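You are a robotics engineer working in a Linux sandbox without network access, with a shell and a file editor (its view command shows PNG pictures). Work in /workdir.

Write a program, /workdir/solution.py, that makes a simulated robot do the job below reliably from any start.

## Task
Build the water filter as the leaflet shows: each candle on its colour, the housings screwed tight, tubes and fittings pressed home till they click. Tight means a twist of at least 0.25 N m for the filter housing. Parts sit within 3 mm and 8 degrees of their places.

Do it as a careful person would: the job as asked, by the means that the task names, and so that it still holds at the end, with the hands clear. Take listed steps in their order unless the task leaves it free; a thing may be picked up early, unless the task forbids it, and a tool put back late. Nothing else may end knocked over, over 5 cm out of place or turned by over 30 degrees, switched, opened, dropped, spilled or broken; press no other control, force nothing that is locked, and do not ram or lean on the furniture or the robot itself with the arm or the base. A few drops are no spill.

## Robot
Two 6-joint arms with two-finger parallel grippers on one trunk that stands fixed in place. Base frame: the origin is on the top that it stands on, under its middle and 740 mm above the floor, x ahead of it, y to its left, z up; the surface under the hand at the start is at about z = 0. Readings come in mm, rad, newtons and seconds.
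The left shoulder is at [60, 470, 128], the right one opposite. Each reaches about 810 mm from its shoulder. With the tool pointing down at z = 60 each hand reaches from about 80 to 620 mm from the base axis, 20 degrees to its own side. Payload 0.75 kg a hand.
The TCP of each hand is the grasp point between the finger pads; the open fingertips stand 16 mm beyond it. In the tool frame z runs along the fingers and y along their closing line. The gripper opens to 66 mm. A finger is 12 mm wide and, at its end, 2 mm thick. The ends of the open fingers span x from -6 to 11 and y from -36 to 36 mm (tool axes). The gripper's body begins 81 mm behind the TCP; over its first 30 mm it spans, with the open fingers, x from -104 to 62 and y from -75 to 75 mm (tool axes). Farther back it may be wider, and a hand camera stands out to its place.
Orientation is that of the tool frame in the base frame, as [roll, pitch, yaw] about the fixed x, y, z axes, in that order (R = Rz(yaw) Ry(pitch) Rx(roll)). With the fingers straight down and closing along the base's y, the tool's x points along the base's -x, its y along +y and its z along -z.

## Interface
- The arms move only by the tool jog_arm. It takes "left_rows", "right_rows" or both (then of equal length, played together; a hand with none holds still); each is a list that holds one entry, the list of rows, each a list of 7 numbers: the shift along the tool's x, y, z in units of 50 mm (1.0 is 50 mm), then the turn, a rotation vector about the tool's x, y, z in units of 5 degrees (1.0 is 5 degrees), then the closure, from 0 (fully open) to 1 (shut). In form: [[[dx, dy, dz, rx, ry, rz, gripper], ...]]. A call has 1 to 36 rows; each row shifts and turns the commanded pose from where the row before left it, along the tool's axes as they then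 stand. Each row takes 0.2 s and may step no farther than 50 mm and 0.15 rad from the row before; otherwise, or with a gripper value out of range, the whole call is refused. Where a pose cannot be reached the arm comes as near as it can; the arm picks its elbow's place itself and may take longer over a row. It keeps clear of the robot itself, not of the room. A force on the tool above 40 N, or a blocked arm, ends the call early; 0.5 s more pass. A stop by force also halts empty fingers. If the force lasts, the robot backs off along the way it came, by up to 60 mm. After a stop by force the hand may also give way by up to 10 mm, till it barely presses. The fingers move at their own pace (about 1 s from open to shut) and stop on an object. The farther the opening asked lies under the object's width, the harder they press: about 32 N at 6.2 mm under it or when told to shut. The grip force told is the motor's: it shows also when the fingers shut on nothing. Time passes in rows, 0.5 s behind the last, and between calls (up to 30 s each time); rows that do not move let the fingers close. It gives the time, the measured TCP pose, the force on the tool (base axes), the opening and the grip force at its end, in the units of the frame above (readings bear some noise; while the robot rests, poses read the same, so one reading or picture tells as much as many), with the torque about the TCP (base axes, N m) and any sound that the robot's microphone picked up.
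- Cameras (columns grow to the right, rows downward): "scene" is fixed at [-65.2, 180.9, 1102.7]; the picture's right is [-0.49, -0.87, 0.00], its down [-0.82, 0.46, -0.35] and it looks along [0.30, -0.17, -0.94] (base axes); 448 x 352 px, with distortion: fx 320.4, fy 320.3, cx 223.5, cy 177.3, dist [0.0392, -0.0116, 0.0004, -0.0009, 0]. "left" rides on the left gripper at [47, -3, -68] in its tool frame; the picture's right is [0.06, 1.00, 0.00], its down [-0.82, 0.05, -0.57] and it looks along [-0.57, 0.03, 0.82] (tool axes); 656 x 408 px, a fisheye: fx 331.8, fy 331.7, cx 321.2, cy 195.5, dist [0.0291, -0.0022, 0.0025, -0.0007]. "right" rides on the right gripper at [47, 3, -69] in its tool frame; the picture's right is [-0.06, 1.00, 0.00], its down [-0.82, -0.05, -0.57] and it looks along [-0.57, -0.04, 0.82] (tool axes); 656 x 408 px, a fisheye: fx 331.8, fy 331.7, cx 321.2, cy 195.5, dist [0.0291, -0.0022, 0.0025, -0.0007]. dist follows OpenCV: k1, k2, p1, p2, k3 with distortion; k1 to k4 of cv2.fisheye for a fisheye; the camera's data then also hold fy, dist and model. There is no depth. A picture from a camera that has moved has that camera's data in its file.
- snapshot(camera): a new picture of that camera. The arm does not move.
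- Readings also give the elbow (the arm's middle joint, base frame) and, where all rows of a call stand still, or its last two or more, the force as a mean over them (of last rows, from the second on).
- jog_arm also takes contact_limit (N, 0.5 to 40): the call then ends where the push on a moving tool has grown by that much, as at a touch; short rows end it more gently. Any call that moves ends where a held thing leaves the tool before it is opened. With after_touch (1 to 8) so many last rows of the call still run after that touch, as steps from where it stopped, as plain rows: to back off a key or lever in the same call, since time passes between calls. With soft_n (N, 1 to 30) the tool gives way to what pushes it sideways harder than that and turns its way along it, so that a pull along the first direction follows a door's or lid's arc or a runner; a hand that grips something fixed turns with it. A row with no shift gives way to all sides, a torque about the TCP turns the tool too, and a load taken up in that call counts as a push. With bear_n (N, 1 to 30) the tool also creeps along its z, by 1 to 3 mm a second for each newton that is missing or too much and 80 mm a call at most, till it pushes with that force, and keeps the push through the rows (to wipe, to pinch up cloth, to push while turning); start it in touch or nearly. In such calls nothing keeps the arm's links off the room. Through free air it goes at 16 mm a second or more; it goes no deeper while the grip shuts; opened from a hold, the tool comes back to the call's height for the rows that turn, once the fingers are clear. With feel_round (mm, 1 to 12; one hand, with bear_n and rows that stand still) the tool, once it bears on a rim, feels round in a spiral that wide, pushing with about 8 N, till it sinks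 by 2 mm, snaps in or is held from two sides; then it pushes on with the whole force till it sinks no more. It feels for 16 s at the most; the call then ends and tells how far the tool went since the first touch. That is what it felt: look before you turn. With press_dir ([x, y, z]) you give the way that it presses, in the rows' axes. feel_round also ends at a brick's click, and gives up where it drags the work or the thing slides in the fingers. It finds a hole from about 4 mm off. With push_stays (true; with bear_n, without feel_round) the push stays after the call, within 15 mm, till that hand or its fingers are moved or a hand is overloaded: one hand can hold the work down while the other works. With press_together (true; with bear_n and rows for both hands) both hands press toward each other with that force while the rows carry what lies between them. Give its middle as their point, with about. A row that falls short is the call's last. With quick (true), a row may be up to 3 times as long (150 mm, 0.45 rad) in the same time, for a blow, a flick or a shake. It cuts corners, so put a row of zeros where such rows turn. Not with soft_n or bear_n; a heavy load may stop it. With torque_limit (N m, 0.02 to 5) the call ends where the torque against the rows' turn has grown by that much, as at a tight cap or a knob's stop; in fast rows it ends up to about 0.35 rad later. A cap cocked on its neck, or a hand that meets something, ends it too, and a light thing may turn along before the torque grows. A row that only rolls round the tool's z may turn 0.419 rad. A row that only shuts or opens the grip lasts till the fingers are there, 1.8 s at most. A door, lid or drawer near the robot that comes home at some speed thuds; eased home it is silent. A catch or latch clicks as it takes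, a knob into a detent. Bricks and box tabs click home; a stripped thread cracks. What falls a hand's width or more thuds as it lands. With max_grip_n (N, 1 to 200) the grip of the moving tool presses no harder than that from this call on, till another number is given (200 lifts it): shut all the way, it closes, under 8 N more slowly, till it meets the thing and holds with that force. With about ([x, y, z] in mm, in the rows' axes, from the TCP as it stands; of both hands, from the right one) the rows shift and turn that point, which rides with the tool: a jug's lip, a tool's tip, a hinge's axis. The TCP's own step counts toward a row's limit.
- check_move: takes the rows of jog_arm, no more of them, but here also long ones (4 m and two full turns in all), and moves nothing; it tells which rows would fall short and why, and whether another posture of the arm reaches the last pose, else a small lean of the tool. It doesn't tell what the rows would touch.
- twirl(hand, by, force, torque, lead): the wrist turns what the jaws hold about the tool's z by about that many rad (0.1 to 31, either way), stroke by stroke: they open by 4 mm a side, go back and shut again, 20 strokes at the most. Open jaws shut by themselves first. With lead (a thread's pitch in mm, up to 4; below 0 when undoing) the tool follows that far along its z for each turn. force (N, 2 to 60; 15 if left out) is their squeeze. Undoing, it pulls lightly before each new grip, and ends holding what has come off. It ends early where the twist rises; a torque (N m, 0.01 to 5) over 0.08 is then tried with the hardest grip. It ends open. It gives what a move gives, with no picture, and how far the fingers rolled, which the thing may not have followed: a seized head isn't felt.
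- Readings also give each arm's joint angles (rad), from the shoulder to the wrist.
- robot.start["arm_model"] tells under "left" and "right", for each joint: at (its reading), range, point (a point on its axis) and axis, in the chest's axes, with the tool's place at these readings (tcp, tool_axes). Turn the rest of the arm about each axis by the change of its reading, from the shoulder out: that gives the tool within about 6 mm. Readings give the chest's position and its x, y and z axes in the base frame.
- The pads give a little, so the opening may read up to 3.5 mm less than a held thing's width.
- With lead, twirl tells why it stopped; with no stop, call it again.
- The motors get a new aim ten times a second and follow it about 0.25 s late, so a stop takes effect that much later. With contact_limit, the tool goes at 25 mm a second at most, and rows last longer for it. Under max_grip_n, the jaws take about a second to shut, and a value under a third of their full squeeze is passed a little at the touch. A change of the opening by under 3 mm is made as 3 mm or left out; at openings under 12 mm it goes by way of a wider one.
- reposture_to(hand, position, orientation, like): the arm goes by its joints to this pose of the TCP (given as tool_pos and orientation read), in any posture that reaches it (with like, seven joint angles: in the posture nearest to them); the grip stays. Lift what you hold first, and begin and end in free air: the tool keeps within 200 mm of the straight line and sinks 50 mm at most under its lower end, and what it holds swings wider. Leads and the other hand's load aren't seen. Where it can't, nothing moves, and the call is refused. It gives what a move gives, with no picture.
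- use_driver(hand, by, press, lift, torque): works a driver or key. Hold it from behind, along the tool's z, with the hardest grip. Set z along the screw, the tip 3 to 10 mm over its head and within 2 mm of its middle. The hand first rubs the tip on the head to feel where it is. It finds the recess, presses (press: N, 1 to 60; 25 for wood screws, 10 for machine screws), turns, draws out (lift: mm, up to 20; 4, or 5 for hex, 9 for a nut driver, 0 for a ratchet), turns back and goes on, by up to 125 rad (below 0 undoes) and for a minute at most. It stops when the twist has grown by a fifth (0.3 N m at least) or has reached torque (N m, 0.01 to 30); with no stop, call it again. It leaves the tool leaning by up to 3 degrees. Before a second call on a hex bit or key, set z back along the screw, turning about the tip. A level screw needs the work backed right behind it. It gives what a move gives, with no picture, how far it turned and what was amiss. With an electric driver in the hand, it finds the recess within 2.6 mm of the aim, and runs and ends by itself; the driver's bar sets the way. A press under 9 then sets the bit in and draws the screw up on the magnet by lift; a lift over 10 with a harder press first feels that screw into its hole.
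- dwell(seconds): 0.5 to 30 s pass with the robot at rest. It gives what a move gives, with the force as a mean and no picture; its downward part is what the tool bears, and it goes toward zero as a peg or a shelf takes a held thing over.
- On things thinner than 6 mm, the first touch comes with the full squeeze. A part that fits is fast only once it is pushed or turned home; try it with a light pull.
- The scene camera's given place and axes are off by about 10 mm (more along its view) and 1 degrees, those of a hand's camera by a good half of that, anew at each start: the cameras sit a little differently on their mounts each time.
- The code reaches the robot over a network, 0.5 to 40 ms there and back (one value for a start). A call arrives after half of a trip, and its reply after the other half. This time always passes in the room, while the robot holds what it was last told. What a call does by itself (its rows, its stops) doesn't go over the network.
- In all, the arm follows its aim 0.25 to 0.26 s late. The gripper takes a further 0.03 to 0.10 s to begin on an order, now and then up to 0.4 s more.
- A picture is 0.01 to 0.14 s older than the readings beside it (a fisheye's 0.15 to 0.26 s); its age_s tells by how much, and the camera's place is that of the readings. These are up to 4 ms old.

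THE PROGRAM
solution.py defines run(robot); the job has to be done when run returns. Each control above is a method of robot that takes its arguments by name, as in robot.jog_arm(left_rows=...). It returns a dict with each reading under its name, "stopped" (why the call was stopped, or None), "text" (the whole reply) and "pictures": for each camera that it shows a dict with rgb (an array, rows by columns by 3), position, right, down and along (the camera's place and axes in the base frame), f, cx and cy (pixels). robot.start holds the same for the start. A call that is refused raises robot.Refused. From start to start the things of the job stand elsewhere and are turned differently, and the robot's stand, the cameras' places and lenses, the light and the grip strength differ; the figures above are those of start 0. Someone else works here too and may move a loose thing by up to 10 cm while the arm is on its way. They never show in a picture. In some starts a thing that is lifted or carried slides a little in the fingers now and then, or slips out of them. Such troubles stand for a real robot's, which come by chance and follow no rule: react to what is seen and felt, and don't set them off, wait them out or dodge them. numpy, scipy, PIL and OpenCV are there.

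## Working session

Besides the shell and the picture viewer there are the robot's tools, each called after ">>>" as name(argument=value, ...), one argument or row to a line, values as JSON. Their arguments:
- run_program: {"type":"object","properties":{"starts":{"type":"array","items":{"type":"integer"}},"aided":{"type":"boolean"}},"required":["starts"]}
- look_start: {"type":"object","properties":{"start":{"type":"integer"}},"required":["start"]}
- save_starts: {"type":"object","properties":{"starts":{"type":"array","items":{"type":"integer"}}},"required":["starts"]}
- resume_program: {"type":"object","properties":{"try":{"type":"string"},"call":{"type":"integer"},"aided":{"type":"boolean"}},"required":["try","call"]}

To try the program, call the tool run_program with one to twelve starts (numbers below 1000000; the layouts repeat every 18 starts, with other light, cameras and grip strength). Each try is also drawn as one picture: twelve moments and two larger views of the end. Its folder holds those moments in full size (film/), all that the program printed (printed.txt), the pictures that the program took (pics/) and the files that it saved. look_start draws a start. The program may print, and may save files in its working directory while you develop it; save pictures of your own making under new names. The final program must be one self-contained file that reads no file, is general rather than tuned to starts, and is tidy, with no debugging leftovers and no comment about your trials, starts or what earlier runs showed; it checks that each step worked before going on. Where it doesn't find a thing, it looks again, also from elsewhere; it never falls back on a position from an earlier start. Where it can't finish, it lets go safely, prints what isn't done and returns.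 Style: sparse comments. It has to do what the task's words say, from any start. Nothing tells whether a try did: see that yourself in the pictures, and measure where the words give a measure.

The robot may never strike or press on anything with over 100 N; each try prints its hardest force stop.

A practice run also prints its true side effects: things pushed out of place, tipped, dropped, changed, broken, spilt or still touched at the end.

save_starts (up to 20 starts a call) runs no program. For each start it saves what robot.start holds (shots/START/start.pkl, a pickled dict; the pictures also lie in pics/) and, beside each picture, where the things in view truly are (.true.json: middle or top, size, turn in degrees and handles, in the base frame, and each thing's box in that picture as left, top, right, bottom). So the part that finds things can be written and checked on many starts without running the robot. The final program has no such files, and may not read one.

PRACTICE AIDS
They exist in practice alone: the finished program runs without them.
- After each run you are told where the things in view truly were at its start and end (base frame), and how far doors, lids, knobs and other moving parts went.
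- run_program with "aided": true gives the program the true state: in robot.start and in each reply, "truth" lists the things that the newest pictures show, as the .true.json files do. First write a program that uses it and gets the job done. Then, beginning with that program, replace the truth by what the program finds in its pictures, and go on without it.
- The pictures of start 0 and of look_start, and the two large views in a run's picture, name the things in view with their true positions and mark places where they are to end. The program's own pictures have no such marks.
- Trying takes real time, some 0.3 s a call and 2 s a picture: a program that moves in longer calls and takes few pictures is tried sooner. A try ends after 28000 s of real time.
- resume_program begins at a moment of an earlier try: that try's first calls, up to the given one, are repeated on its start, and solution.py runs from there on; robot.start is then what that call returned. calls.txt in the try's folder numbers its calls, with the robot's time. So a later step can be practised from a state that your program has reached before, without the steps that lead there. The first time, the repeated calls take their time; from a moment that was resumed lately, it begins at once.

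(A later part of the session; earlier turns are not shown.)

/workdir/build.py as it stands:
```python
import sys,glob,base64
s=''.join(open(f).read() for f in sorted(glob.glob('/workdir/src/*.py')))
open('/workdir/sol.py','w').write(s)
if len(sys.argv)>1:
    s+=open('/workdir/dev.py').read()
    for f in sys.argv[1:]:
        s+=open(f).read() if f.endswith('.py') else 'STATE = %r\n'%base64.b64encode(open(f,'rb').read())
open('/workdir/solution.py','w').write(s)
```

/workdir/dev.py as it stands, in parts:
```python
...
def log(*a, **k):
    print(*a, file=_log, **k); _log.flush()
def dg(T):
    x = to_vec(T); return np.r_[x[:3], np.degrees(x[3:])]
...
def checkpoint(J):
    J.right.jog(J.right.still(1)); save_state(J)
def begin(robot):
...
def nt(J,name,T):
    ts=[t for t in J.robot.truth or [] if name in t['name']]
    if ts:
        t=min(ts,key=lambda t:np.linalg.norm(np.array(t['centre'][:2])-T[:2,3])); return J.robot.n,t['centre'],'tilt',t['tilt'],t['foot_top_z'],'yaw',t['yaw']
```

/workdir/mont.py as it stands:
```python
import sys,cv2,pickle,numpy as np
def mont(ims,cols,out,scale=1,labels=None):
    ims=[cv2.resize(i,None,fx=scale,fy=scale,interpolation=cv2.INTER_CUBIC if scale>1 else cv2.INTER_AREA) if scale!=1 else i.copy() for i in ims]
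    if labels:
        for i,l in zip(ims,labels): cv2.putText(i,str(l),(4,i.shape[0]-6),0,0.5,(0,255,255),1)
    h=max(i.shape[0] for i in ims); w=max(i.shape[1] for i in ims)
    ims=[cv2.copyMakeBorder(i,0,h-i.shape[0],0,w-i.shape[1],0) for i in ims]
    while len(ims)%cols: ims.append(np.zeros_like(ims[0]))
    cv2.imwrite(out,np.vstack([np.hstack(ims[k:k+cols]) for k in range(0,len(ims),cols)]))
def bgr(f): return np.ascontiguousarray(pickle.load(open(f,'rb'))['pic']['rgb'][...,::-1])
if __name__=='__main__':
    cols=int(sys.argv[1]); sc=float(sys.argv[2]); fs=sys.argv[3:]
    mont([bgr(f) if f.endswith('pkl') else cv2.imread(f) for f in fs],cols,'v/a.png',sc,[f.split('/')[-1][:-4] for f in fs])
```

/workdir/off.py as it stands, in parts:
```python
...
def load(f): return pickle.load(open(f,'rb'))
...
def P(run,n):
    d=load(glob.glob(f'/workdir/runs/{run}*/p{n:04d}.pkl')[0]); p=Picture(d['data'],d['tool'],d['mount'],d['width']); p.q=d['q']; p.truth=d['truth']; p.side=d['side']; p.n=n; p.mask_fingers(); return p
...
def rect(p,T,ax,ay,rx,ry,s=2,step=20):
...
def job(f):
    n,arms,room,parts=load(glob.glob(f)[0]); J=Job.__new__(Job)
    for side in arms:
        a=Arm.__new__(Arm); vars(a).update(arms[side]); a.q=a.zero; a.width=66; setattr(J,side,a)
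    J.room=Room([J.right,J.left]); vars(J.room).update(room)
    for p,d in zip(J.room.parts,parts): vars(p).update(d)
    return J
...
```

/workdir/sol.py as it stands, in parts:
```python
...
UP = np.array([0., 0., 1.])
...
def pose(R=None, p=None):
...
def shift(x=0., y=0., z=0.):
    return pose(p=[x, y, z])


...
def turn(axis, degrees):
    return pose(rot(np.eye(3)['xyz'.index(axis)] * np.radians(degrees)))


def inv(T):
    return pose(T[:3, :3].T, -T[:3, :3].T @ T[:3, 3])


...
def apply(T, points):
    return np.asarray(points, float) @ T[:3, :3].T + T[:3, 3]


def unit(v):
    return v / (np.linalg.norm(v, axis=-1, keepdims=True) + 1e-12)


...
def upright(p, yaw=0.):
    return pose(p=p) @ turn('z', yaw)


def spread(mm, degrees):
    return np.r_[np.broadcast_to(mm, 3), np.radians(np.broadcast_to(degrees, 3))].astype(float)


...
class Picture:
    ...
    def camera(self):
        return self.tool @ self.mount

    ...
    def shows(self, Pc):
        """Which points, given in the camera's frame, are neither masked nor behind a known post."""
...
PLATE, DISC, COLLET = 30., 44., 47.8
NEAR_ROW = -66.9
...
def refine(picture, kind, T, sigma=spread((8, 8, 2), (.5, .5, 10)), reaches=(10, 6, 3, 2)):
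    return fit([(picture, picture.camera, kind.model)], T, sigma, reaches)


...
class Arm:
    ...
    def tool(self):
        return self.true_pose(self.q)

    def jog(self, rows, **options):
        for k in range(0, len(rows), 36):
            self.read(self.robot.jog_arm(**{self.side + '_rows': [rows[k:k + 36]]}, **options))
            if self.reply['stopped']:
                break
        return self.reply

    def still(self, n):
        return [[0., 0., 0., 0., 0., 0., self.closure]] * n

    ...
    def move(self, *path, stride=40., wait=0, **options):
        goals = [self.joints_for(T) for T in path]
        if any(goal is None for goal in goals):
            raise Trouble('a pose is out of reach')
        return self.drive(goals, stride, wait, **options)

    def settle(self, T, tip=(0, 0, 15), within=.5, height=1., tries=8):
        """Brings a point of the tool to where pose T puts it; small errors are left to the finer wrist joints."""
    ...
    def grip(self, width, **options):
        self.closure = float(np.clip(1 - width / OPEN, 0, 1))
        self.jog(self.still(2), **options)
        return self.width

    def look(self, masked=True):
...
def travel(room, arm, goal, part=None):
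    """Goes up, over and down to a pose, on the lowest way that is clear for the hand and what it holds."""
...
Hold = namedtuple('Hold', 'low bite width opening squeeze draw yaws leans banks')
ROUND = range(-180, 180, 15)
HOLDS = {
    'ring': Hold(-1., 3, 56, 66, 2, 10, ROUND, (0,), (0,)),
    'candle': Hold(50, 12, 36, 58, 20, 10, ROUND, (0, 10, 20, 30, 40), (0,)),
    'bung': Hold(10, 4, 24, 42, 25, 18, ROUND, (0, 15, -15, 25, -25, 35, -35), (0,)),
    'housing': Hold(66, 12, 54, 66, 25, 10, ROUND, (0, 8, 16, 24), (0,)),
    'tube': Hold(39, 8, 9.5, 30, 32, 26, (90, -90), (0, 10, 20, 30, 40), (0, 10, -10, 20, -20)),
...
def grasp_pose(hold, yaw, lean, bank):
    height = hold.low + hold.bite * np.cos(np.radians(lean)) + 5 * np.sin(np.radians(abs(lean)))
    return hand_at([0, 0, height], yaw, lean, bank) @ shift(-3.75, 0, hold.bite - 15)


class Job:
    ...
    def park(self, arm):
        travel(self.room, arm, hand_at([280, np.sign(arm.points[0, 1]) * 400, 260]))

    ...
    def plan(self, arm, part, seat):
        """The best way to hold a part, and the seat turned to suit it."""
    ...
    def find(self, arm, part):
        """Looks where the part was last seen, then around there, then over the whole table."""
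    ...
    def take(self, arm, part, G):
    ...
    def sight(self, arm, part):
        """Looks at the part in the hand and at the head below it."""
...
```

View /workdir/v/a.png

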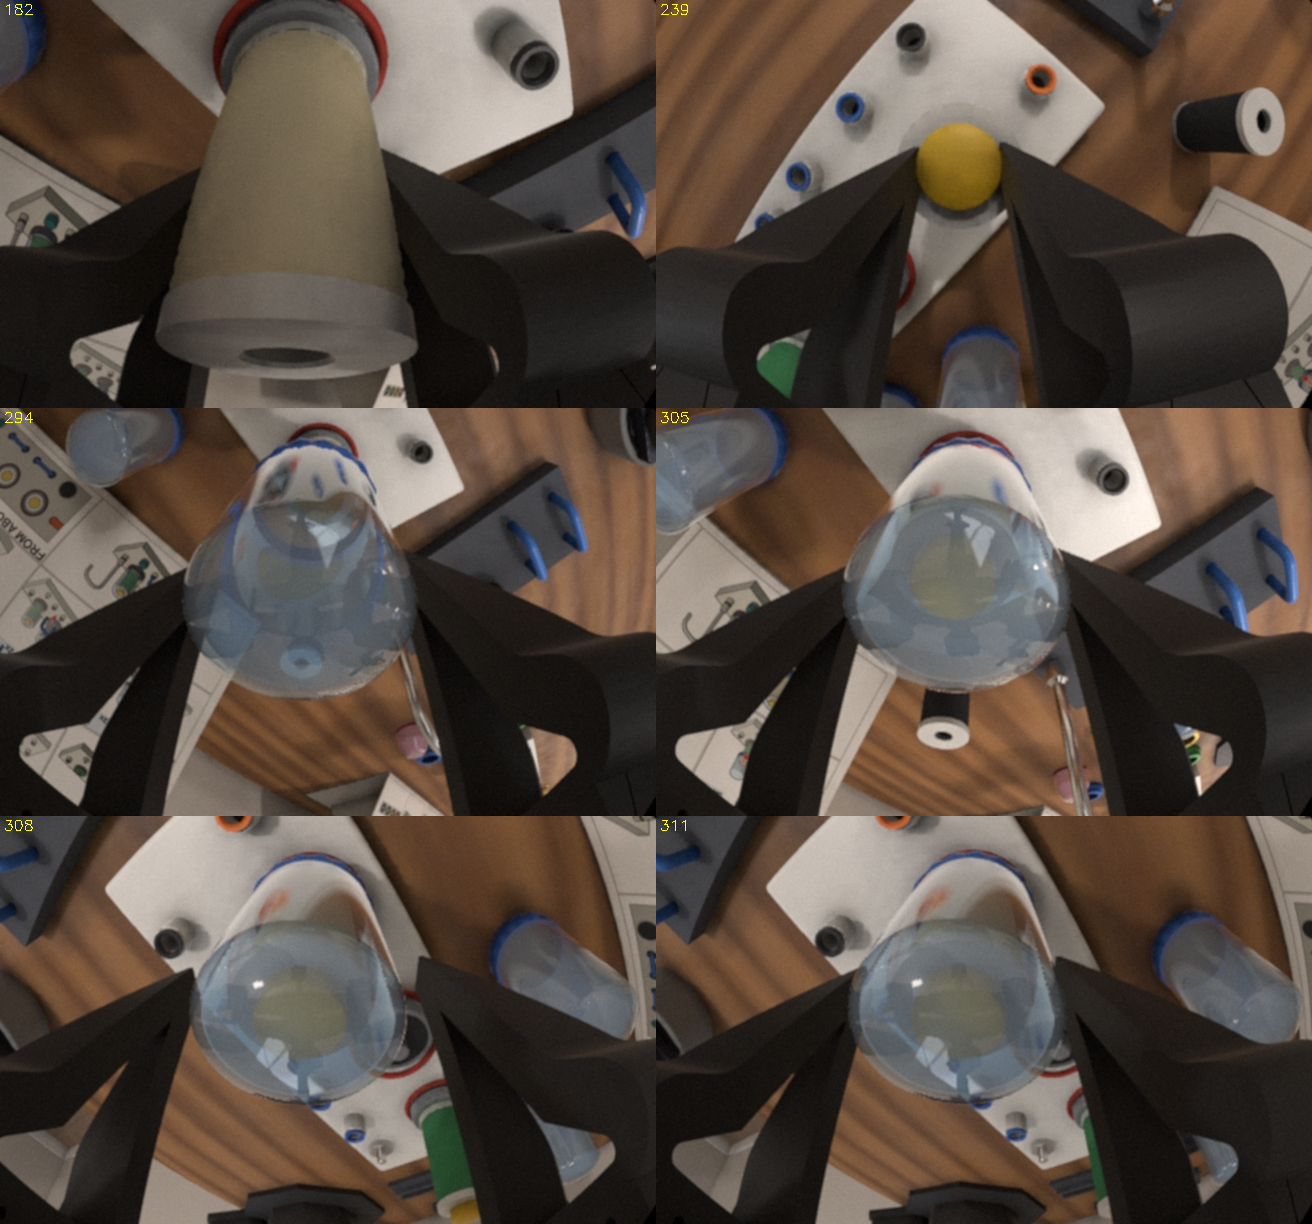

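```bash
cd /workdir && cat > exp.py <<'E'
def down(R): return [float(v) for v in R.tool[:3,:3].T@-UP]
def extra(R): return {k:v for k,v in R.reply.items() if not k.startswith(('left','right','chest','text','truth','stop','pict','the right','the left'))}
def ring(J,R,part,y):
    room=J.room; hold=HOLDS['ring']
    rings=[p for p in room.parts if p.name=='ring']
    way=rings[0].T[:3,3]-rings[2].T[:3,3]; way*=np.sign(way[0]); ry=np.degrees(np.arctan2(way[1],way[0]))
    J.find(R,part); part.T=upright(part.T[:3,3],ry)
    G=grasp_pose(hold,0,0,0)@shift(y=-26.1)
    seat=room.head@shift(0,y,PLATE)@turn('z',30)
    J.take(R,part,G)
    def at(h,d): return seat@shift(0,d-26.1,h+14)@turn('x',-8)@shift(y=26.1)@inv(part.hold)
    travel(room,R,at(30,4),part)
    R.move(at(18,4),stride=10)
    seat=J.sight(R,part)@seat
    tip=apply(part.hold,[0,0,2])
    R.settle(at(12,3),tip,within=.7)
    R.move(at(2.5,3),stride=3)
    R.settle(at(2.5,3),tip,within=1,height=.7,tries=3); log('2.5',dg(inv(seat)@R.tool@part.hold),R.force)
    f=refine(R.look(),part.kind,R.tool@part.hold,spread(2,4)); log(' seen',dg(inv(seat)@f.T),f.hits,f.tried,nt(J,'ring',seat))
    R.jog(R.still(8),bear_n=2,press_dir=[float(v) for v in R.tool[:3,:3].T@-seat[:3,1]]); log('pull',dg(inv(seat)@R.tool@part.hold),R.width,R.force)
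    f=refine(R.look(),part.kind,R.tool@part.hold,spread(2,4)); log(' seen',dg(inv(seat)@f.T),f.hits,f.tried,nt(J,'ring',seat))
    R.grip(16); R.move(shift(z=40)@R.tool,stride=10); R.look(); log(nt(J,'ring',seat))
    part.T=seat; part.fitted=True; part.hold=None
def fit_in(J,R,part,seat,entry,force,tname,**kw):
    room=J.room
    log('=====',part.name)
    J.find(R,part)
    c,G,seat=J.plan(R,part,seat); log(J.chosen)
    if part.name=='housing': G=G@shift(x=3.75)
    J.take(R,part,G)
    travel(room,R,shift(z=entry+18)@seat@inv(part.hold),part)
    R.move(shift(z=entry+9)@seat@inv(part.hold),stride=10)
    seat=J.sight(R,part)@seat
    R.settle(shift(z=entry+3)@seat@inv(part.hold),part.hold[:3,3]); log('over',dg(inv(seat)@R.tool@part.hold),R.force)
    if part.name=='housing':
        R.move(shift(z=18)@seat@inv(part.hold),stride=12); log('low',dg(inv(seat)@R.tool@part.hold),R.force)
        R.settle(shift(z=13)@seat@inv(part.hold),part.hold[:3,3]); log('over',dg(inv(seat)@R.tool@part.hold),R.force)
    for k,fo in enumerate(force):
        t=J.robot.t
        R.jog(R.still(10),bear_n=abs(fo),press_dir=down(R),**(dict(feel_round=2) if fo<0 else {})); log('in',fo,dg(inv(seat)@R.tool@part.hold),R.force,'dt',J.robot.t-t, extra(R))
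        f=refine(R.look(),part.kind,R.tool@part.hold,spread(4,3)); log(' seen',dg(inv(seat)@f.T),f.hits,f.tried,nt(J,tname,seat))
    if part.name=='housing':
        T0=seat@G; T0[2,3]=R.tool[2,3]
        for k in range(16):
            R.jog([[0,0,.3/6.283*3/50,0,0,np.degrees(.3)/5,1]]*(6 if k else 3)+R.still(2),torque_limit=.35)
            stop=R.reply['stopped']
            log('tw',k,dg(inv(seat)@R.tool@part.hold),R.width,R.force,R.reply['right_torque']); R.look(); log('    ',nt(J,tname,seat))
            R.grip(66)
            if stop: break
            R.move(T0@turn('z',-50)); R.settle(T0@turn('z',-50),within=1,height=3,tries=2)
            R.grip(0,max_grip_n=200)
    R.grip(min(66,R.width+12)); R.move(R.tool@shift(z=-35),stride=10)
    f=refine(R.look(),part.kind,seat,spread(4,3)); log(' after',dg(inv(seat)@f.T),f.hits,f.tried,nt(J,tname,seat))
    part.T=seat; part.fitted=True; part.hold=None
    checkpoint(J)
def run(robot):
    J=begin(robot); robot=J.robot; R=J.right; L=J.left; room=J.room
    for k in HOLDS: HOLDS[k]=HOLDS[k]._replace(squeeze=200)
    HOLDS['ring']=Hold(-.7, 3, 4, 17, 12, 10, ROUND, (0,), (0,))
    def nxt(name): return [p for p in room.parts if p.name==name and not p.fitted][0]
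    H=room.head
    for f in (lambda:ring(J,R,nxt('ring'),0),
        lambda:fit_in(J,R,nxt('black candle'),H@shift(0,0,DISC),12,(3,12),'n candle'),
        lambda:fit_in(J,R,nxt('bung'),H@shift(0,0,111),8,(3,15),'bung'),
        lambda:fit_in(J,R,nxt('housing'),H@shift(0,0,34),95,(4,),'housing'),
        lambda:fit_in(J,R,nxt('tube'),H@shift(NEAR_ROW,45,33),15,(4,-28),'tube'),
        lambda:fit_in(J,R,nxt('knob'),H@shift(NEAR_ROW,-120,44),14,(4,-25),'knob'),
        lambda:J.park(R),
        lambda:fit_in(J,L,nxt('gauge'),H@shift(NEAR_ROW,120,33),15,(4,-28),'gauge'),
        lambda:fit_in(J,L,nxt('elbow'),H@shift(0,147.9,33),15,(4,-28),'elbow')):
      try: f()
      except Exception:
        log(traceback.format_exc())
        for A in (R,L): A.grip(min(66,A.width+12)); A.move(shift(z=30)@A.tool)
E
python3 build.py exp.py
```

```text
(no output)
```

>>> run_program(
  starts=[12,3],
  aided=true,
)

```text
start 12: the program ran to its end; ended at 497 s after 426 calls; force stops 2, the hardest at 40 N; side effects: none; picture: runs/019_start12/film.png
truly, at the start (base frame, mm): sealing ring middle [236.0, -454.0, 18.0], turned -87.0 degrees; sediment candle middle [405.0, -103.0, 38.0], turned -87.0 degrees; candle bung middle [260.0, -570.0, 14.0], turned -89.0 degrees; sealing ring middle [324.0, -450.0, 18.0], turned -87.0 degrees; carbon candle middle [404.0, 56.0, 38.0], turned -97.0 degrees; candle bung middle [318.0, -569.0, 14.0], turned -89.0 degrees; sealing ring middle [412.0, -446.0, 18.0], turned -87.0 degrees; mineral candle middle [408.0, -22.0, 38.0], turned -83.0 degrees; candle bung middle [376.0, -568.0, 14.0], turned -89.0 degrees; filter housing middle [413.0, -180.0, 50.0], turned -92.0 degrees; filter housing middle [398.0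, -275.0, 50.0], turned -87.0 degrees; filter housing middle [407.0, -361.0, 50.0], turned -87.0 degrees; link tube middle [124.0, 68.0, 32.0], turned -80.0 degrees; link tube middle [173.0, 77.0, 32.0], turned -80.0 degrees; inlet elbow middle [268.0, 77.0, 25.0], turned -80.0 degrees; pressure gauge middle [225.0, 112.0, 26.0], turned -80.0 degrees
truly, at the end (base frame, mm): sealing ring middle [236.0, -454.0, 18.0], turned -87.0 degrees; sediment candle middle [405.0, -103.0, 38.0], turned -87.0 degrees; candle bung middle [255.0, -570.0, 14.0], turned -89.0 degrees; sealing ring middle [324.0, -450.0, 18.0], turned -87.0 degrees; carbon candle middle [310.0, -165.0, 82.0], turned -122.0 degrees; candle bung middle [313.0, -569.0, 14.0], turned -89.0 degrees; sealing ring middle [310.0, -165.0, 32.0], turned -54.0 degrees; mineral candle middle [408.0, -22.0, 38.0], turned -83.0 degrees; candle bung middle [310.0, -165.0, 120.0], turned -127.0 degrees; filter housing middle [310.0, -165.0, 84.0], turned -95.0 degrees; filter housing middle [398.0, -275.0, 50.0], turned -87.0 degrees; filter housing middle [407.0, -361.0, 50.0], turned -87.0 degrees; link tube middle [240.0, -125.0, 57.0], turned -87.0 degrees; link tube middle [172.0, 79.0, 32.0], turned -79.0 degrees; inlet elbow middle [266.0, 80.0, 25.0], turned -79.0 degrees; pressure gauge middle [235.0, -50.0, 51.0], turned -65.0 degrees

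start 3: the program ran to its end; ended at 493 s after 403 calls; force stops 2, the hardest at 40 N; side effects: none; picture: runs/019_start3/film.png
truly, at the start (base frame, mm): sealing ring middle [233.0, -511.0, 18.0], turned -89.0 degrees; sediment candle middle [367.0, -129.0, 38.0], turned -78.0 degrees; candle bung middle [110.0, -595.0, 14.0], turned -88.0 degrees; sealing ring middle [321.0, -510.0, 18.0], turned -89.0 degrees; carbon candle middle [378.0, 0.0, 38.0], turned -85.0 degrees; candle bung middle [168.0, -592.0, 14.0], turned -88.0 degrees; sealing ring middle [409.0, -509.0, 18.0], turned -89.0 degrees; mineral candle middle [440.0, -130.0, 38.0], turned -69.0 degrees; candle bung middle [226.0, -590.0, 14.0], turned -88.0 degrees; filter housing middle [419.0, -222.0, 50.0], turned -108.0 degrees; filter housing middle [411.0, -320.0, 50.0], turned -66.0 degrees; filter housing middle [406.0, -429.0, 50.0], turned -89.0 degrees; link tube middle [161.0, 108.0, 32.0], turned -88.0 degrees; link tube middle [211.0, 110.0, 32.0], turned -88.0 degrees; inlet elbow middle [304.0, 97.0, 25.0], turned -88.0 degrees; pressure gauge middle [267.0, 137.0, 26.0], turned -88.0 degrees
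truly, at the end (base frame, mm): sealing ring middle [231.0, -511.0, 18.0], turned -89.0 degrees; sediment candle middle [367.0, -129.0, 38.0], turned -78.0 degrees; candle bung middle [107.0, -595.0, 14.0], turned -88.0 degrees; sealing ring middle [319.0, -510.0, 18.0], turned -89.0 degrees; carbon candle middle [276.0, -202.0, 82.0], turned -103.0 degrees; candle bung middle [165.0, -592.0, 14.0], turned -88.0 degrees; sealing ring middle [276.0, -202.0, 32.0], turned -55.0 degrees; mineral candle middle [440.0, -130.0, 38.0], turned -69.0 degrees; candle bung middle [276.0, -202.0, 121.0], turned -96.0 degrees; filter housing middle [276.0, -202.0, 84.0], turned -83.0 degrees; filter housing middle [411.0, -320.0, 50.0], turned -66.0 degrees; filter housing middle [406.0, -429.0, 50.0], turned -89.0 degrees; link tube middle [209.0, -157.0, 57.0], turned -91.0 degrees; link tube middle [223.0, 63.0, 32.0], turned -76.0 degrees; inlet elbow middle [317.0, 70.0, 25.0], turned -76.0 degrees; pressure gauge middle [210.0, -82.0, 52.0], turned -86.0 degrees
```

```bash
cd /workdir && grep -v -e '^ take' -e '^ width' runs/019_start12/log.txt | sed 's/the commanded pose is now the measured one//' | cut -c1-260
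```

```text
STATE 61
 hand 78 [-1.45  2.05  0.08 -0.18 -0.35 -0.  ] 62 64
 head [ 1.19 -0.06  0.43 -0.06 -0.01 -0.22] 93 117
2.5 [-0.96  1.7  13.98 -7.98 -0.03 -0.06] [-5.7 -9.5 12.3]
 seen [-0.87  1.7  13.6  -7.44  0.24 -0.08] 63 64 (88, [307.0, -167.0, 45.0], 'tilt', 7, [39.0, 51.0], 'yaw', -55.0)
pull [-1.22  1.54 14.6  -6.74 -0.55  1.35] 3.5 [-3.4  4.4 12.5]
 seen [-1.18  1.53 14.5  -6.73 -0.7   1.35] 62 64 (91, [306.0, -167.0, 46.0], 'tilt', 6, [40.0, 51.0], 'yaw', -53.0)
(95, [308.0, -168.0, 40.0], 'tilt', 13, [30.0, 51.0], 'yaw', -56.0)
===== black candle
(60, 30, 30, 0, np.float64(6.9))
 hand 112 [ 0.43 -0.28 -0.64 -0.29  1.21  0.  ] 65 100
 head [ 0.74 -1.05 -0.05  0.03  0.07 -0.03] 93 142
over [ 0.05 -0.08 15.91 -0.13  0.27  0.02] [ 1.5 -0.5  3.2]
in 3 [-0.13 -0.02  3.99 -0.14  0.28 -0.01] [0.9 0.1 3.9] dt 2.5 {'t': 125.3}
 seen [-0.02  0.11  4.76  0.55 -0.31 -0.01] 62 100 (116, [308.0, -169.0, 86.0], 'tilt', 0, [48.0, 124.0], 'yaw', -124.0)
in 12 [ 1.25  3.36 -0.43  1.1  -0.16  0.2 ] [-4.3 -5.9 14.3] dt 2.5999999999999943 {'t': 128.6}
 seen [ 0.49  1.15  0.56 -0.44  0.09  0.22] 63 98 (119, [309.0, -168.0, 82.0], 'tilt', 1, [44.0, 120.0], 'yaw', -124.0)
 after [ 0.17  0.74 -0.04  0.26 -0.4  -0.01] 92 138 (123, [309.0, -168.0, 82.0], 'tilt', 0, [44.0, 119.0], 'yaw', -124.0)
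STATE 124
===== bung
(60, 0, -25, 0, np.float64(7.3))
 hand 141 [-1.67 -0.32 -1.42 -0.18  0.    0.02] 35 44
 head [ 0.78  0.56  0.68  0.12 -0.06 -0.  ] 252 293
over [-0.42 -0.06 10.79  0.03 -0.57 -0.03] [6.1 6.3 0.2]
in 3 [-0.75  0.39  4.67  0.56 -0.47 -0.51] [6.1 6.2 6.2] dt 2.5 {'t': 163.9}
 seen [-0.78  0.31  4.49  0.44 -0.19 -0.54] 35 45 (146, [308.0, -168.0, 126.0], 'tilt', 1, [117.0, 135.0], 'yaw', -128.0)
in 15 [-0.65  0.93 -0.72  1.61  0.18 -0.71] [ 3.7  2.7 16.4] dt 2.5 {'t': 167.1}
 seen [-0.66  0.95 -0.77  1.76  0.41 -0.68] 36 45 (149, [308.0, -167.0, 120.0], 'tilt', 2, [111.0, 130.0], 'yaw', -128.0)
 after [-0.15  0.4  -1.36 -0.4  -0.77 -0.16] 62 70 (153, [308.0, -168.0, 120.0], 'tilt', 2, [111.0, 130.0], 'yaw', -128.0)
STATE 154
===== housing
(45, 45, 0, 0, np.float64(0.2))
 hand 171 [-1.32 -0.9   0.06 -1.23  1.25 -0.11] 60 116
 head [ 0.64  0.4  -0.32  0.09 -0.03  0.19] 110 138
over [ 0.58 -1.14 97.81 -0.66 -0.38 -0.01] [ 4.   5.4 -0.4]
low [ 2.5  -0.33 18.67 -0.12 -0.25 -0.15] [0.1 1.  2.1]
over [ 0.59  0.38 15.6   0.2  -0.01 -0.05] [ 1.8 -1.7 25.4]
in 4 [-1.25 -1.47 15.38 -1.27  1.27  0.27] [5.6 2.7 6.4] dt 2.5 {'t': 206.3}
 seen [-0.3  -1.13 15.11 -0.76  0.65  1.38] 55 115 (191, [308.0, -168.0, 93.0], 'tilt', 0, [43.0, 143.0], 'yaw', -88.0)
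tw 0 [ -2.03  -0.11  14.92  -1.12   1.94 -51.02] 53.0 [8.1 3.1 6.8] [0.55, -0.05, 0.19]
     (194, [308.0, -168.0, 93.0], 'tilt', 0, [43.0, 143.0], 'yaw', -139.0)
tw 1 [ -0.16   0.14  13.81  -0.18   0.58 -52.77] 53.9 [2.1 2.7 1.5] [-0.76, -0.09, 0.16]
     (202, [308.0, -168.0, 92.0], 'tilt', 0, [42.0, 142.0], 'yaw', 118.0)
tw 2 [ -2.48   0.09  16.99  -0.86   1.26 -51.94] 53.0 [-7.5 -5.4  0.3] [-0.36, 0.01, 0.12]
     (210, [308.0, -168.0, 91.0], 'tilt', 0, [41.0, 141.0], 'yaw', 16.0)
tw 3 [ -0.44  -1.06  15.93  -1.25   0.41 -52.76] 53.7 [-1.3 -4.2  0.1] [-0.13, 0.19, 0.12]
     (218, [308.0, -168.0, 90.0], 'tilt', 0, [40.0, 140.0], 'yaw', -88.0)
tw 4 [ -2.63   0.6   14.52  -0.81   1.69 -53.26] 53.2 [ 2.5  3.  -0.7] [0.26, 0.24, 0.11]
     (226, [308.0, -168.0, 89.0], 'tilt', 0, [39.0, 139.0], 'yaw', 169.0)
tw 5 [ -1.82   0.11  15.9   -0.94   1.52 -53.14] 53.0 [-0.3 -1.8  0.5] [0.36, 0.1, 0.14]
     (234, [308.0, -168.0, 88.0], 'tilt', 0, [38.0, 138.0], 'yaw', 65.0)
tw 6 [ -0.35  -0.33  15.97  -0.78   0.68 -52.47] 53.9 [-3.6 -4.4  0.9] [-0.59, 0.06, 0.13]
     (241, [308.0, -168.0, 87.0], 'tilt', 0, [37.0, 137.0], 'yaw', -38.0)
tw 7 [ -2.78   0.51  15.25  -0.79   2.   -53.14] 53.0 [-1.8 -1.5  0.6] [0.66, -0.14, 0.16]
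     (249, [308.0, -168.0, 87.0], 'tilt', 0, [37.0, 137.0], 'yaw', -142.0)
tw 8 [ -0.05  -0.14  17.2   -0.8    1.28 -52.06] 53.7 [-5.6 -8.  -0.1] [0.33, -0.27, 0.19]
     (256, [308.0, -168.0, 86.0], 'tilt', 0, [36.0, 136.0], 'yaw', 116.0)
tw 9 [  0.62   0.16  15.12  -0.37   1.11 -52.07] 53.5 [ 0.2 -1.3  0.9] [0.02, -0.27, 0.2]
     (264, [308.0, -168.0, 85.0], 'tilt', 0, [35.0, 135.0], 'yaw', 14.0)
tw 10 [ -2.13  -0.21  14.89  -1.18   1.48 -52.57] 53.2 [-4.6 -5.   0.2] [0.37, 0.07, 0.25]
     (272, [308.0, -168.0, 84.0], 'tilt', 0, [34.0, 134.0], 'yaw', -90.0)
   #278 t=319 jog_arm stopped in row 3 (right hand): the torque grew by the amount asked;  []
tw 11 [ 1.5  -7.41 14.76 -1.82  0.55 32.98] 52.8 [-0.8 -1.6  6.6] [-0.17, -0.02, -1.0]
     (280, [311.0, -167.0, 84.0], 'tilt', 0, [34.0, 134.0], 'yaw', -96.0)
 after [ 3.04  0.34 -6.01 -3.87  0.03  0.02] 80 150 (285, [311.0, -167.0, 84.0], 'tilt', 0, [34.0, 134.0], 'yaw', -96.0)
STATE 286
===== tube
(90, 90, 0, -10, np.float64(5.8))
 hand 303 [ 0.13 -0.53  1.61 -1.49 -1.53  1.73] 26 46
 head [ 2.64  0.08 -0.42 -0.06 -0.04  0.36] 56 60
over [ 0.38  0.86 17.9   0.5  -0.36 -0.09] [ 2.5  6.3 -0.8]
in 4 [ 1.75  4.78 11.71  1.87 -0.91  0.31] [-0.2  0.6  7.7] dt 2.5 {'t': 353.4}
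 seen [ 3.93  5.62 12.94  2.91 -2.76 -2.12] 29 43 (314, [242.0, -123.0, 76.0], 'tilt', 4, [48.0, 105.0], 'yaw', -88.0)
   #315 t=364 jog_arm stopped in row 10 (right hand): it sank and bears again, or is held from two sides;  ['the right tool went since the first touch: [5.8, 2.9, -45.7]', 'heard: snap']
in -28 [ 10.55  13.91 -33.69   9.67  -3.84   3.14] [-0.9 -3.2 -2. ] dt 9.5 {'t': 363.6, 'heard': 'snap'}
 seen [  9.66  12.63 -34.76  12.71  -3.17   3.19] 9 34 (317, [241.0, -126.0, 57.0], 'tilt', 0, [30.0, 85.0], 'yaw', -87.0)
 after [ 0.65  3.29 -3.6   3.37  0.59 -0.41] 31 71 (321, [242.0, -126.0, 57.0], 'tilt', 0, [30.0, 85.0], 'yaw', -87.0)
STATE 322
===== knob
(15, 45, 0, 0, np.float64(0.0))
 hand 339 [-0.12  0.25 -0.92  0.32 -0.29 -0.  ] 17 45
 head [ 5.    0.6   1.3   0.04 -0.04  0.38] 65 71
over [-0.44 -0.08 17.87  0.08  0.23 -0.05] [-2.8 -1.9 -0.1]
in 4 [ 1.41  0.27  3.78  0.16 -0.17  0.02] [-0.8  0.9  3.1] dt 2.5 {'t': 397.5}
 seen [ 1.62  0.24  3.71  0.24 -0.46  0.2 ] 21 46 None
   #346 t=402 jog_arm stopped in row 10 (right hand): it sank and bears again, or is held from two sides;  ['the right tool went since the first touch: [-0.7, -0.4, -8.9]']
in -25 [ 0.91  0.12 -7.5   0.34 -0.95  0.03] [2.6 3.  1. ] dt 4.300000000000011 {'t': 402.5}
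 seen [ 2.88  0.09 -8.76  1.76 -0.5  -0.29] 18 51 None
 after [ 1.86  0.05 -8.76 -0.29 -8.69 -0.13] 42 70 None
STATE 353
===== gauge
(-75, -75, 10, 0, np.float64(2.8))
 hand 371 [0.07 0.44 0.45 0.22 0.16 0.  ] 85 88
 head [ 3.16  1.62 -0.63 -0.    0.24  0.49] 103 113
over [ 0.18  1.43 18.15  0.06 -0.43 -0.11] [ 1.5 -6.  -3.1]
in 4 [ 0.83 -0.92 12.34 -0.91 -0.63 -0.12] [ 1.4 -5.9  5.9] dt 2.5 {'t': 439.8}
 seen [ 0.78 -0.76 12.41 -0.75 -0.59 -0.12] 87 88 (382, [238.0, -51.0, 67.0], 'tilt', 2, [45.0, 89.0], 'yaw', -66.0)
   #383 t=444 jog_arm stopped in row 10 (left hand): it sank and bears again, or is held from two sides;  ['the left tool went since the first touch: [-0.7, -1.3, -16.5]', 'heard: snap']
in -28 [ 0.73 -2.92 -4.18 -2.36 -1.18 -0.3 ] [-0.8  6.  -2.1] dt 3.6999999999999886 {'t': 444.2, 'heard': 'snap'}
 seen [-0.14 -0.04 -3.92  2.48  0.33 -0.28] 89 89 (385, [237.0, -51.0, 51.0], 'tilt', 1, [30.0, 73.0], 'yaw', -65.0)
 after [-0.71 -0.34 -4.56  1.26  0.56  0.  ] 113 113 (389, [237.0, -51.0, 51.0], 'tilt', 0, [30.0, 72.0], 'yaw', -65.0)
STATE 390
===== elbow
(-90, -90, 10, 0, np.float64(2.5))
   #398 t=459 jog_arm stopped in row 3 (left hand): the force on the tool passed its limit at 40 N (the readings are from after the stop);  []
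   #399 t=462 jog_arm stopped in row 11 (left hand): the force on the tool passed its limit at 40 N (the readings are from after the stop);  []
 hand 407 [ 0.17  0.4  -0.15 -0.17  0.06 -0.1 ] 5 96
 head [ 2.79  1.58  0.04 -0.04  0.04  0.56] 79 86
over [-1.32 -0.23 19.22  0.13  0.2   0.01] [-0.2 -2.3  1.7]
in 4 [-0.29 -2.23 -3.65 -0.47 -0.15  0.37] [ 0.8 -2.7  3.6] dt 2.5 {'t': 478.6}
 seen [-0.41  1.7  -7.47  4.63  0.73  0.07] 22 88 (418, [266.0, 80.0, 25.0], 'tilt', 4, [4.0, 47.0], 'yaw', -79.0)
in -28 [  4.52  -2.21 -79.82  -0.9   -0.36   1.41] [-1.1  0.   6.9] dt 12.5 {'t': 491.9}
 seen [  4.52  -2.21 -79.82  -0.9   -0.36   1.41] 0 96 (421, [266.0, 80.0, 25.0], 'tilt', 4, [4.0, 47.0], 'yaw', -79.0)
 after [ 0.37 -1.07  2.1  -3.16 -0.16  0.43] 11 36 (425, [266.0, 80.0, 25.0], 'tilt', 4, [4.0, 47.0], 'yaw', -79.0)
STATE 426
```

```bash
cd /workdir; grep -v -e '^ take' -e '^ width' -e '^tw [0-8] ' -e '^     (' runs/019_start3/log.txt | sed 's/the commanded pose is now the measured one//' | cut -c1-220; python3 - <<'E'
from off import *
for n in (328,348,352):
    p=P('019_start12',n); print(n,[t['name'] for t in p.truth])
E
python3 off.py 019_start12 2 328 333 339 345 348 352
```

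```text
STATE 61
 hand 78 [-0.43  1.32  0.32  0.16  0.36  0.  ] 60 62
 head [ 0.49  0.24  0.14  0.   -0.    0.03] 64 76
2.5 [ 0.65  1.11 13.15 -7.48  0.25 -0.34] [-0.1 -4.8  9.2]
 seen [ 0.67  1.25 13.9  -5.54  1.01 -0.38] 58 61 (90, [274.0, -201.0, 45.0], 'tilt', 5, [40.0, 50.0], 'yaw', -60.0)
pull [ 0.61  1.03 13.58 -6.48  0.17  0.23] 3.6 [3.5 7.9 5.8]
 seen [ 0.59  1.16 14.28 -4.74  0.66  0.21] 58 62 (93, [274.0, -201.0, 45.0], 'tilt', 5, [41.0, 50.0], 'yaw', -59.0)
(97, [275.0, -203.0, 32.0], 'tilt', 0, [30.0, 34.0], 'yaw', -56.0)
===== black candle
(60, 45, 20, 0, np.float64(2.3))
 hand 114 [ 1.24 -0.77 -0.67 -0.6   0.37 -0.01] 66 98
 head [ 0.23 -0.33  0.2  -0.03 -0.07 -0.21] 91 104
over [ 0.76  0.76 14.43  0.26 -0.24  0.19] [ 0.1 -2.5  1.5]
in 3 [ 1.23  1.35  7.33  0.21 -0.31  0.21] [ 0.1 -0.7  3.8] dt 2.5 {'t': 133.6}
 seen [ 0.62  0.68  7.92 -0.22  0.02  0.22] 62 96 (125, [275.0, -203.0, 90.0], 'tilt', 1, [52.0, 127.0], 'yaw', -102.0)
in 12 [ 2.22  3.89 -0.73  1.09 -0.82  0.44] [-3.1 -5.5 13.5] dt 2.5999999999999943 {'t': 136.9}
 seen [ 0.37  1.    0.39 -1.24  0.64  0.45] 58 94 (128, [275.0, -202.0, 82.0], 'tilt', 2, [44.0, 120.0], 'yaw', -103.0)
 after [ 0.04  0.79 -0.06  0.29 -0.15 -0.  ] 113 141 (132, [275.0, -202.0, 82.0], 'tilt', 0, [44.0, 119.0], 'yaw', -103.0)
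STATE 133
===== bung
(60, 60, -15, 0, np.float64(4.9))
 hand 150 [ 1.08  0.14 -1.01  1.23 -0.66  0.14] 42 44
 head [ 1.09  0.6   0.04 -0.05 -0.26  0.09] 99 100
over [ 0.14 -0.16 10.78 -0.42 -0.02  0.15] [-1.4 -0.9 -3.2]
in 3 [ 3.59  3.08  6.09  0.58 -1.01  0.32] [3.8 4.8 8.2] dt 2.5999999999999943 {'t': 170.5}
 seen [ 3.89  3.41  5.99  1.94 -2.48  0.61] 41 44 (160, [277.0, -200.0, 128.0], 'tilt', 1, [119.0, 136.0], 'yaw', -90.0)
in 15 [ 3.96  3.41  5.93  1.31 -1.58  0.38] [-0.6 -1.4 17.7] dt 2.6000000000000227 {'t': 173.8}
 seen [ 4.3   3.82  5.87  3.   -3.33  0.75] 40 44 (163, [277.0, -200.0, 127.0], 'tilt', 2, [119.0, 136.0], 'yaw', -89.0)
 after [-2.84 -1.37  1.03 -1.58 -0.03 -0.2 ] 69 70 (167, [273.0, -203.0, 123.0], 'tilt', 18, [110.0, 136.0], 'yaw', -87.0)
STATE 168
===== housing
(30, 60, 0, 0, np.float64(0.1))
 hand 185 [-0.02 -0.68 -3.48 -0.25  0.55 -0.78] 81 110
 head [ 0.56 -0.26 -0.   -0.06 -0.07  0.  ] 62 68
over [ 0.1  -0.48 97.07  0.08  0.43  0.07] [5.1 8.2 2. ]
low [ 0.19 -2.83 17.67 -0.31 -0.03 -0.07] [ 0.7 -0.6  3.1]
over [ 0.59  0.89 12.79  0.2   0.12 -0.03] [0.5 0.  0.8]
in 4 [ 1.14  0.93  8.61  0.17 -0.03  0.  ] [-1.6 -3.2  3.7] dt 2.5 {'t': 206.8}
 seen [ 0.36  0.54  8.51 -0.16  0.43 -0.16] 85 109 (198, [275.0, -202.0, 93.0], 'tilt', 0, [43.0, 143.0], 'yaw', -76.0)
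tw 9 [  0.31  -1.41   7.61  -0.16  -0.36 -52.94] 53.1 [2.9 4.5 0.1] [-0.6, -0.1, 0.21]
tw 10 [ -1.41  -1.19   8.42  -0.66   0.62 -53.55] 53.8 [-3.3 -7.1 -0.6] [0.58, 0.2, 0.12]
   #280 t=318 jog_arm stopped in row 3 (right hand): the torque grew by the amount asked;  []
tw 11 [-2.54 -8.5   8.53 -0.31  0.95 32.08] 51.8 [-2.1 -5.2  4.8] [-0.13, 0.08, -1.05]
 after [ 2.15  0.16 -1.47 -0.54  0.38 -0.08] 117 142 (287, [276.0, -202.0, 84.0], 'tilt', 0, [34.0, 134.0], 'yaw', -83.0)
STATE 288
===== tube
(90, 90, 20, -10, np.float64(5.1))
 hand 305 [0.66 1.41 0.38 1.55 1.3  0.19] 34 46
 head [ 1.98 -0.    0.05  0.   -0.06  0.12] 67 87
over [-0.36 -0.26 17.12 -0.04 -0.13 -0.48] [ 3.4  4.6 -1.8]
in 4 [ 0.48  2.37 11.86  0.95 -0.63 -0.35] [2.  0.1 3.2] dt 2.599999999999966 {'t': 350.9}
 seen [ 0.14  2.41 11.89  1.01 -0.3   0.16] 36 46 (314, [209.0, -157.0, 73.0], 'tilt', 1, [46.0, 101.0], 'yaw', -91.0)
   #315 t=355 jog_arm stopped in row 10 (right hand): it sank and bears again, or is held from two sides;  ['the right tool went since the first touch: [0.4, -0.7, -1.2]', 'heard: snap']
in -28 [ 1.08  2.32 -4.15  1.73 -0.75 -0.49] [ 0.  -3.1  0.7] dt 3.1999999999999886 {'t': 354.8, 'heard': 'snap'}
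 seen [ 1.28  2.09 -3.78  1.11 -1.17  0.28] 33 47 (317, [209.0, -157.0, 57.0], 'tilt', 0, [30.0, 85.0], 'yaw', -91.0)
 after [ 0.86  1.79 -4.48  0.52 -0.64  0.02] 51 81 (321, [209.0, -157.0, 57.0], 'tilt', 0, [30.0, 85.0], 'yaw', -91.0)
STATE 322
===== knob
(120, -15, -25, 0, np.float64(5.6))
 hand 339 [ 1.28  0.88  0.59 -0.29  0.47 -0.11] 16 48
 head [ 3.33  1.05  0.85  0.11 -0.01  0.39] 98 101
over [ 1.7   0.65 16.23  0.04 -0.52  0.01] [-5.7 -2.8 -1. ]
in 4 [-2.42  2.73  5.94  0.5  -0.1  -0.47] [ 0.4 -0.5  2.7] dt 2.5 {'t': 401.3}
 seen [-2.49  2.63  6.16  0.55  0.02 -0.68] 16 48 None
   #351 t=419 jog_arm None ['the right tool went since the first touch: [0.0, 0.2, -0.4]']
in -25 [-3.33  2.24  2.52 -0.84  0.38 -0.29] [ 1.8  5.6 10.3] dt 17.399999999999977 {'t': 419.4}
 seen [-3.51  2.08  2.76 -1.4   0.75 -0.32] 16 48 None
 after [-0.38  2.39  0.17 -0.42 -0.07 -0.  ] 1 70 None
STATE 358
===== gauge
(-75, -75, 20, 0, np.float64(3.9))
 hand 376 [ 0.35  0.25  0.07  0.38 -0.02  0.  ] 83 83
 head [ 2.07  2.56 -0.23  0.18  0.08  0.64] 109 121
over [-0.31  0.13 17.4   0.15  0.26  0.19] [ 0.7 -2.   4. ]
in 4 [-0.14 -0.69 -2.49 -0.56 -0.01  0.24] [ 0.  -2.8  6.4] dt 2.6000000000000227 {'t': 451.6}
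 seen [-0.13 -0.67 -2.48 -0.56 -0.03  0.24] 83 83 (380, [210.0, -81.0, 52.0], 'tilt', 2, [31.0, 74.0], 'yaw', -86.0)
   #381 t=469 jog_arm None ['the left tool went since the first touch: [-0.2, -0.4, -0.3]']
in -28 [-0.09 -1.88 -2.74 -1.6  -0.35 -0.2 ] [-0.8  5.7 10.9] dt 17.0 {'t': 469.3}
 seen [-0.43 -0.58 -2.74  0.62  0.11 -0.4 ] 83 83 (383, [210.0, -82.0, 52.0], 'tilt', 1, [31.0, 73.0], 'yaw', -86.0)
 after [-0.56 -1.02 -3.03  0.93  0.46  0.  ] 113 114 (387, [210.0, -82.0, 52.0], 'tilt', 0, [31.0, 73.0], 'yaw', -86.0)
STATE 388
===== elbow
(-90, -90, 20, 0, np.float64(4.5))
   #396 t=486 jog_arm stopped in row 3 (left hand): the force on the tool passed its limit at 40 N (the readings are from after the stop);  []
   #397 t=489 jog_arm stopped in row 10 (left hand): the force on the tool passed its limit at 40 N (the readings are from after the stop);  []
Traceback (most recent call last):
  File "solution.py", line 1149, in run
    try: f()
         ~^^
  File "solution.py", line 1148, in <lambda>
    lambda:fit_in(J,L,nxt('elbow'),H@shift(0,147.9,33),15,(4,-28),'elbow')):
           ~~~~~~^^^^^^^^^^^^^^^^^^^^^^^^^^^^^^^^^^^^^^^^^^^^^^^^^^^^^^^^^
  File "solution.py", line 1108, in fit_in
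    J.take(R,part,G)
    ~~~~~~^^^^^^^^^^
  File "solution.py", line 1003, in take
    raise Trouble('the %s is not where it was' % part.name)
<run_path>.Trouble: the elbow is not where it was

328 ['sealing ring', 'sediment candle', 'candle bung', 'sealing ring', 'carbon candle', 'candle bung', 'sealing ring', 'mineral candle', 'candle bung', 'filter housing', 'filter housing', 'filter housing', 'link tube', 'link tube', 'inlet elbow', 'pressure gauge']
348 ['sealing ring', 'sediment candle', 'candle bung', 'sealing ring', 'carbon candle', 'candle bung', 'sealing ring', 'mineral candle', 'candle bung', 'filter housing', 'filter housing', 'filter housing', 'link tube', 'link tube', 'inlet elbow', 'pressure gauge']
352 ['sealing ring', 'sediment candle', 'candle bung', 'sealing ring', 'carbon candle', 'candle bung', 'sealing ring', 'mineral candle', 'candle bung', 'filter housing', 'filter housing', 'filter housing', 'link tube', 'link tube', 'inlet elbow', 'pressure gauge']
```

View /workdir/v/a.png

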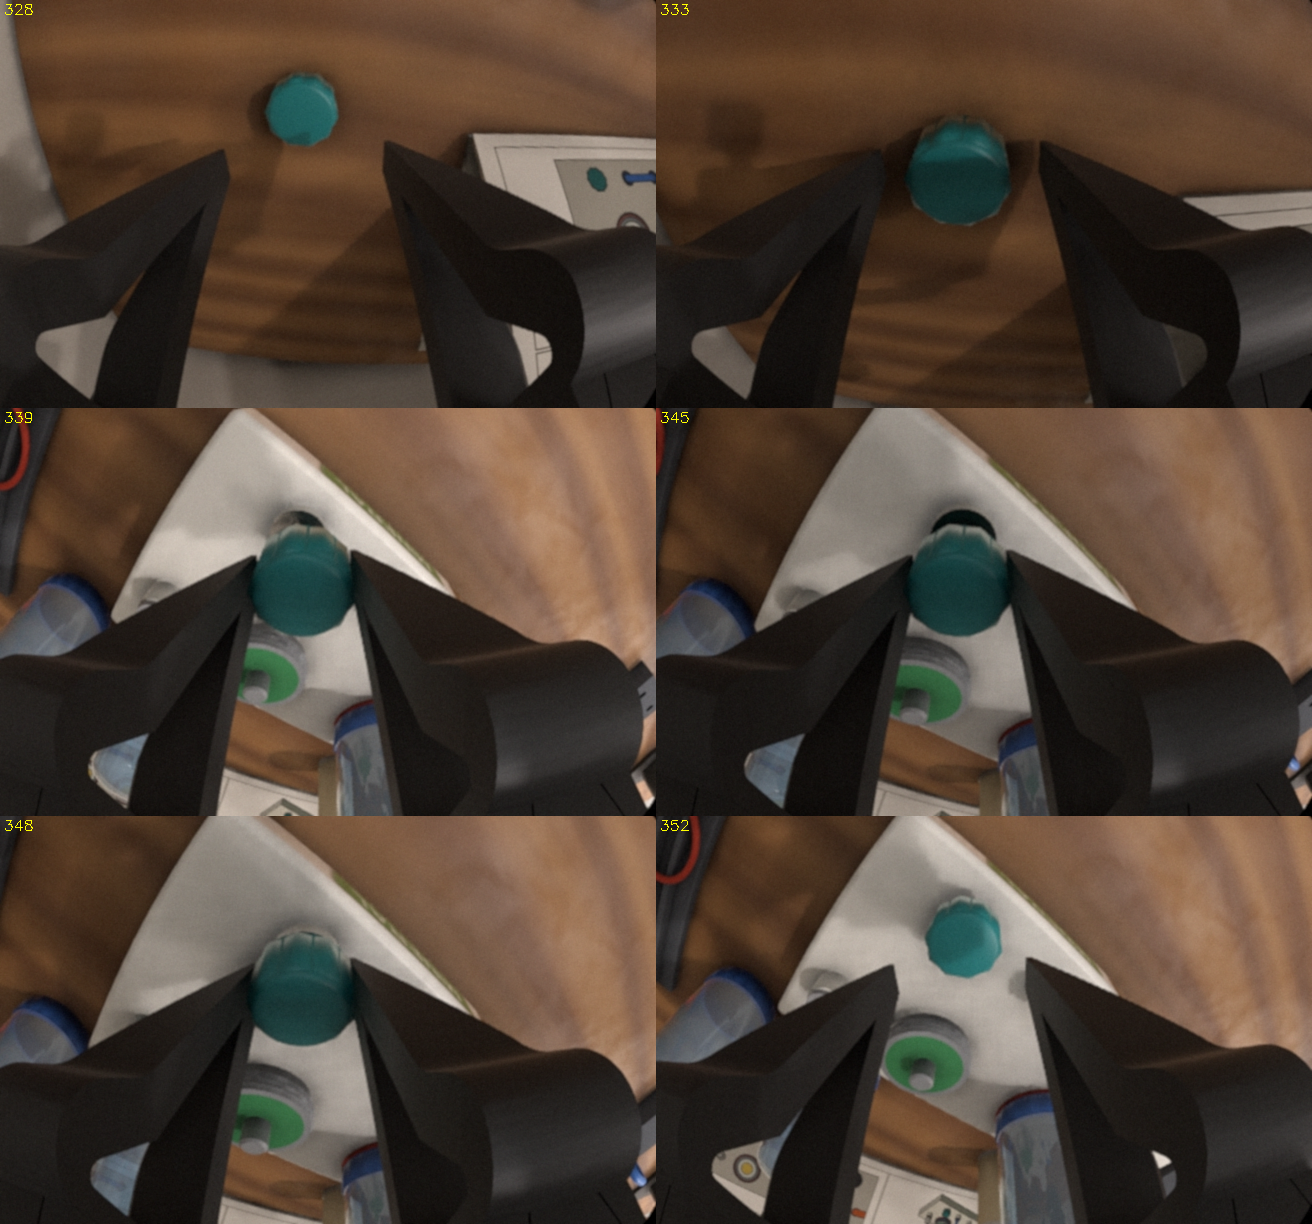

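```bash
cd /workdir && ls runs/007_start12 | tr '\n' ' ' | head -c 900; ls v; cat > t1.py <<'E'
from off import *
import os
ims=[]
J=job('runs/019_start12/s0061.pkl'); H=J.room.head
c=[]
for run in ('007_start12','019_start12','018_start12','016_start12'):
  for f in sorted(glob.glob(f'runs/{run}/p0*.pkl')):
    n=int(f[-8:-4]); d=load(f)
    if 'mount' not in d: continue
    C=d['tool']@d['mount']; v=apply(inv(C)@H,[NEAR_ROW,-120,45])
    if v[2]>0 and abs(v[0]/v[2])<1 and abs(v[1]/v[2])<.5 and np.linalg.norm(v)<220 and (run[:3]!='019' or n<280):
        p=P(run,n)
        if p.shows(v[None])[0]: c.append((np.linalg.norm(v),p))
c.sort(key=lambda a:a[0])
for d,p in c[:8]:
    e=unit((p.camera[:3,3]-apply(H,[NEAR_ROW,-120,0]))*[1,1,0]); r=np.cross(UP,e)
    ims.append(rect(p,pose(p=apply(H,[NEAR_ROW,-120,0])),r,-UP,(-20,20),(-70,-10),7,10)); print(p.n,d)
mont(ims,4,'v/a.png')
E
python3 t1.py
```

```text
calls.txt film film.png head.pkl log.txt p0004.pkl p0007.pkl p0010.pkl p0013.pkl p0016.pkl p0019.pkl p0022.pkl p0108.pkl p0112.pkl p0116.pkl p0120.pkl p0124.pkl p0128.pkl p0132.pkl p0136.pkl p0140.pkl p0144.pkl p0147.pkl p0150.pkl p0154.pkl p0157.pkl p0160.pkl p0163.pkl p0166.pkl p0170.pkl p0174.pkl p0178.pkl p0182.pkl p0186.pkl p0190.pkl p0194.pkl p0199.pkl p0204.pkl p0209.pkl p0214.pkl p0219.pkl p0222.pkl p0225.pkl p0228.pkl pics printed.txt rt0219.pkl rt0222.pkl rt0225.pkl rt0228.pkl solution.py a.png
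b.png
r.png
sc0.png
sc1.png
sc2.png
13 195.0181330488642
13 195.49569414090215
```

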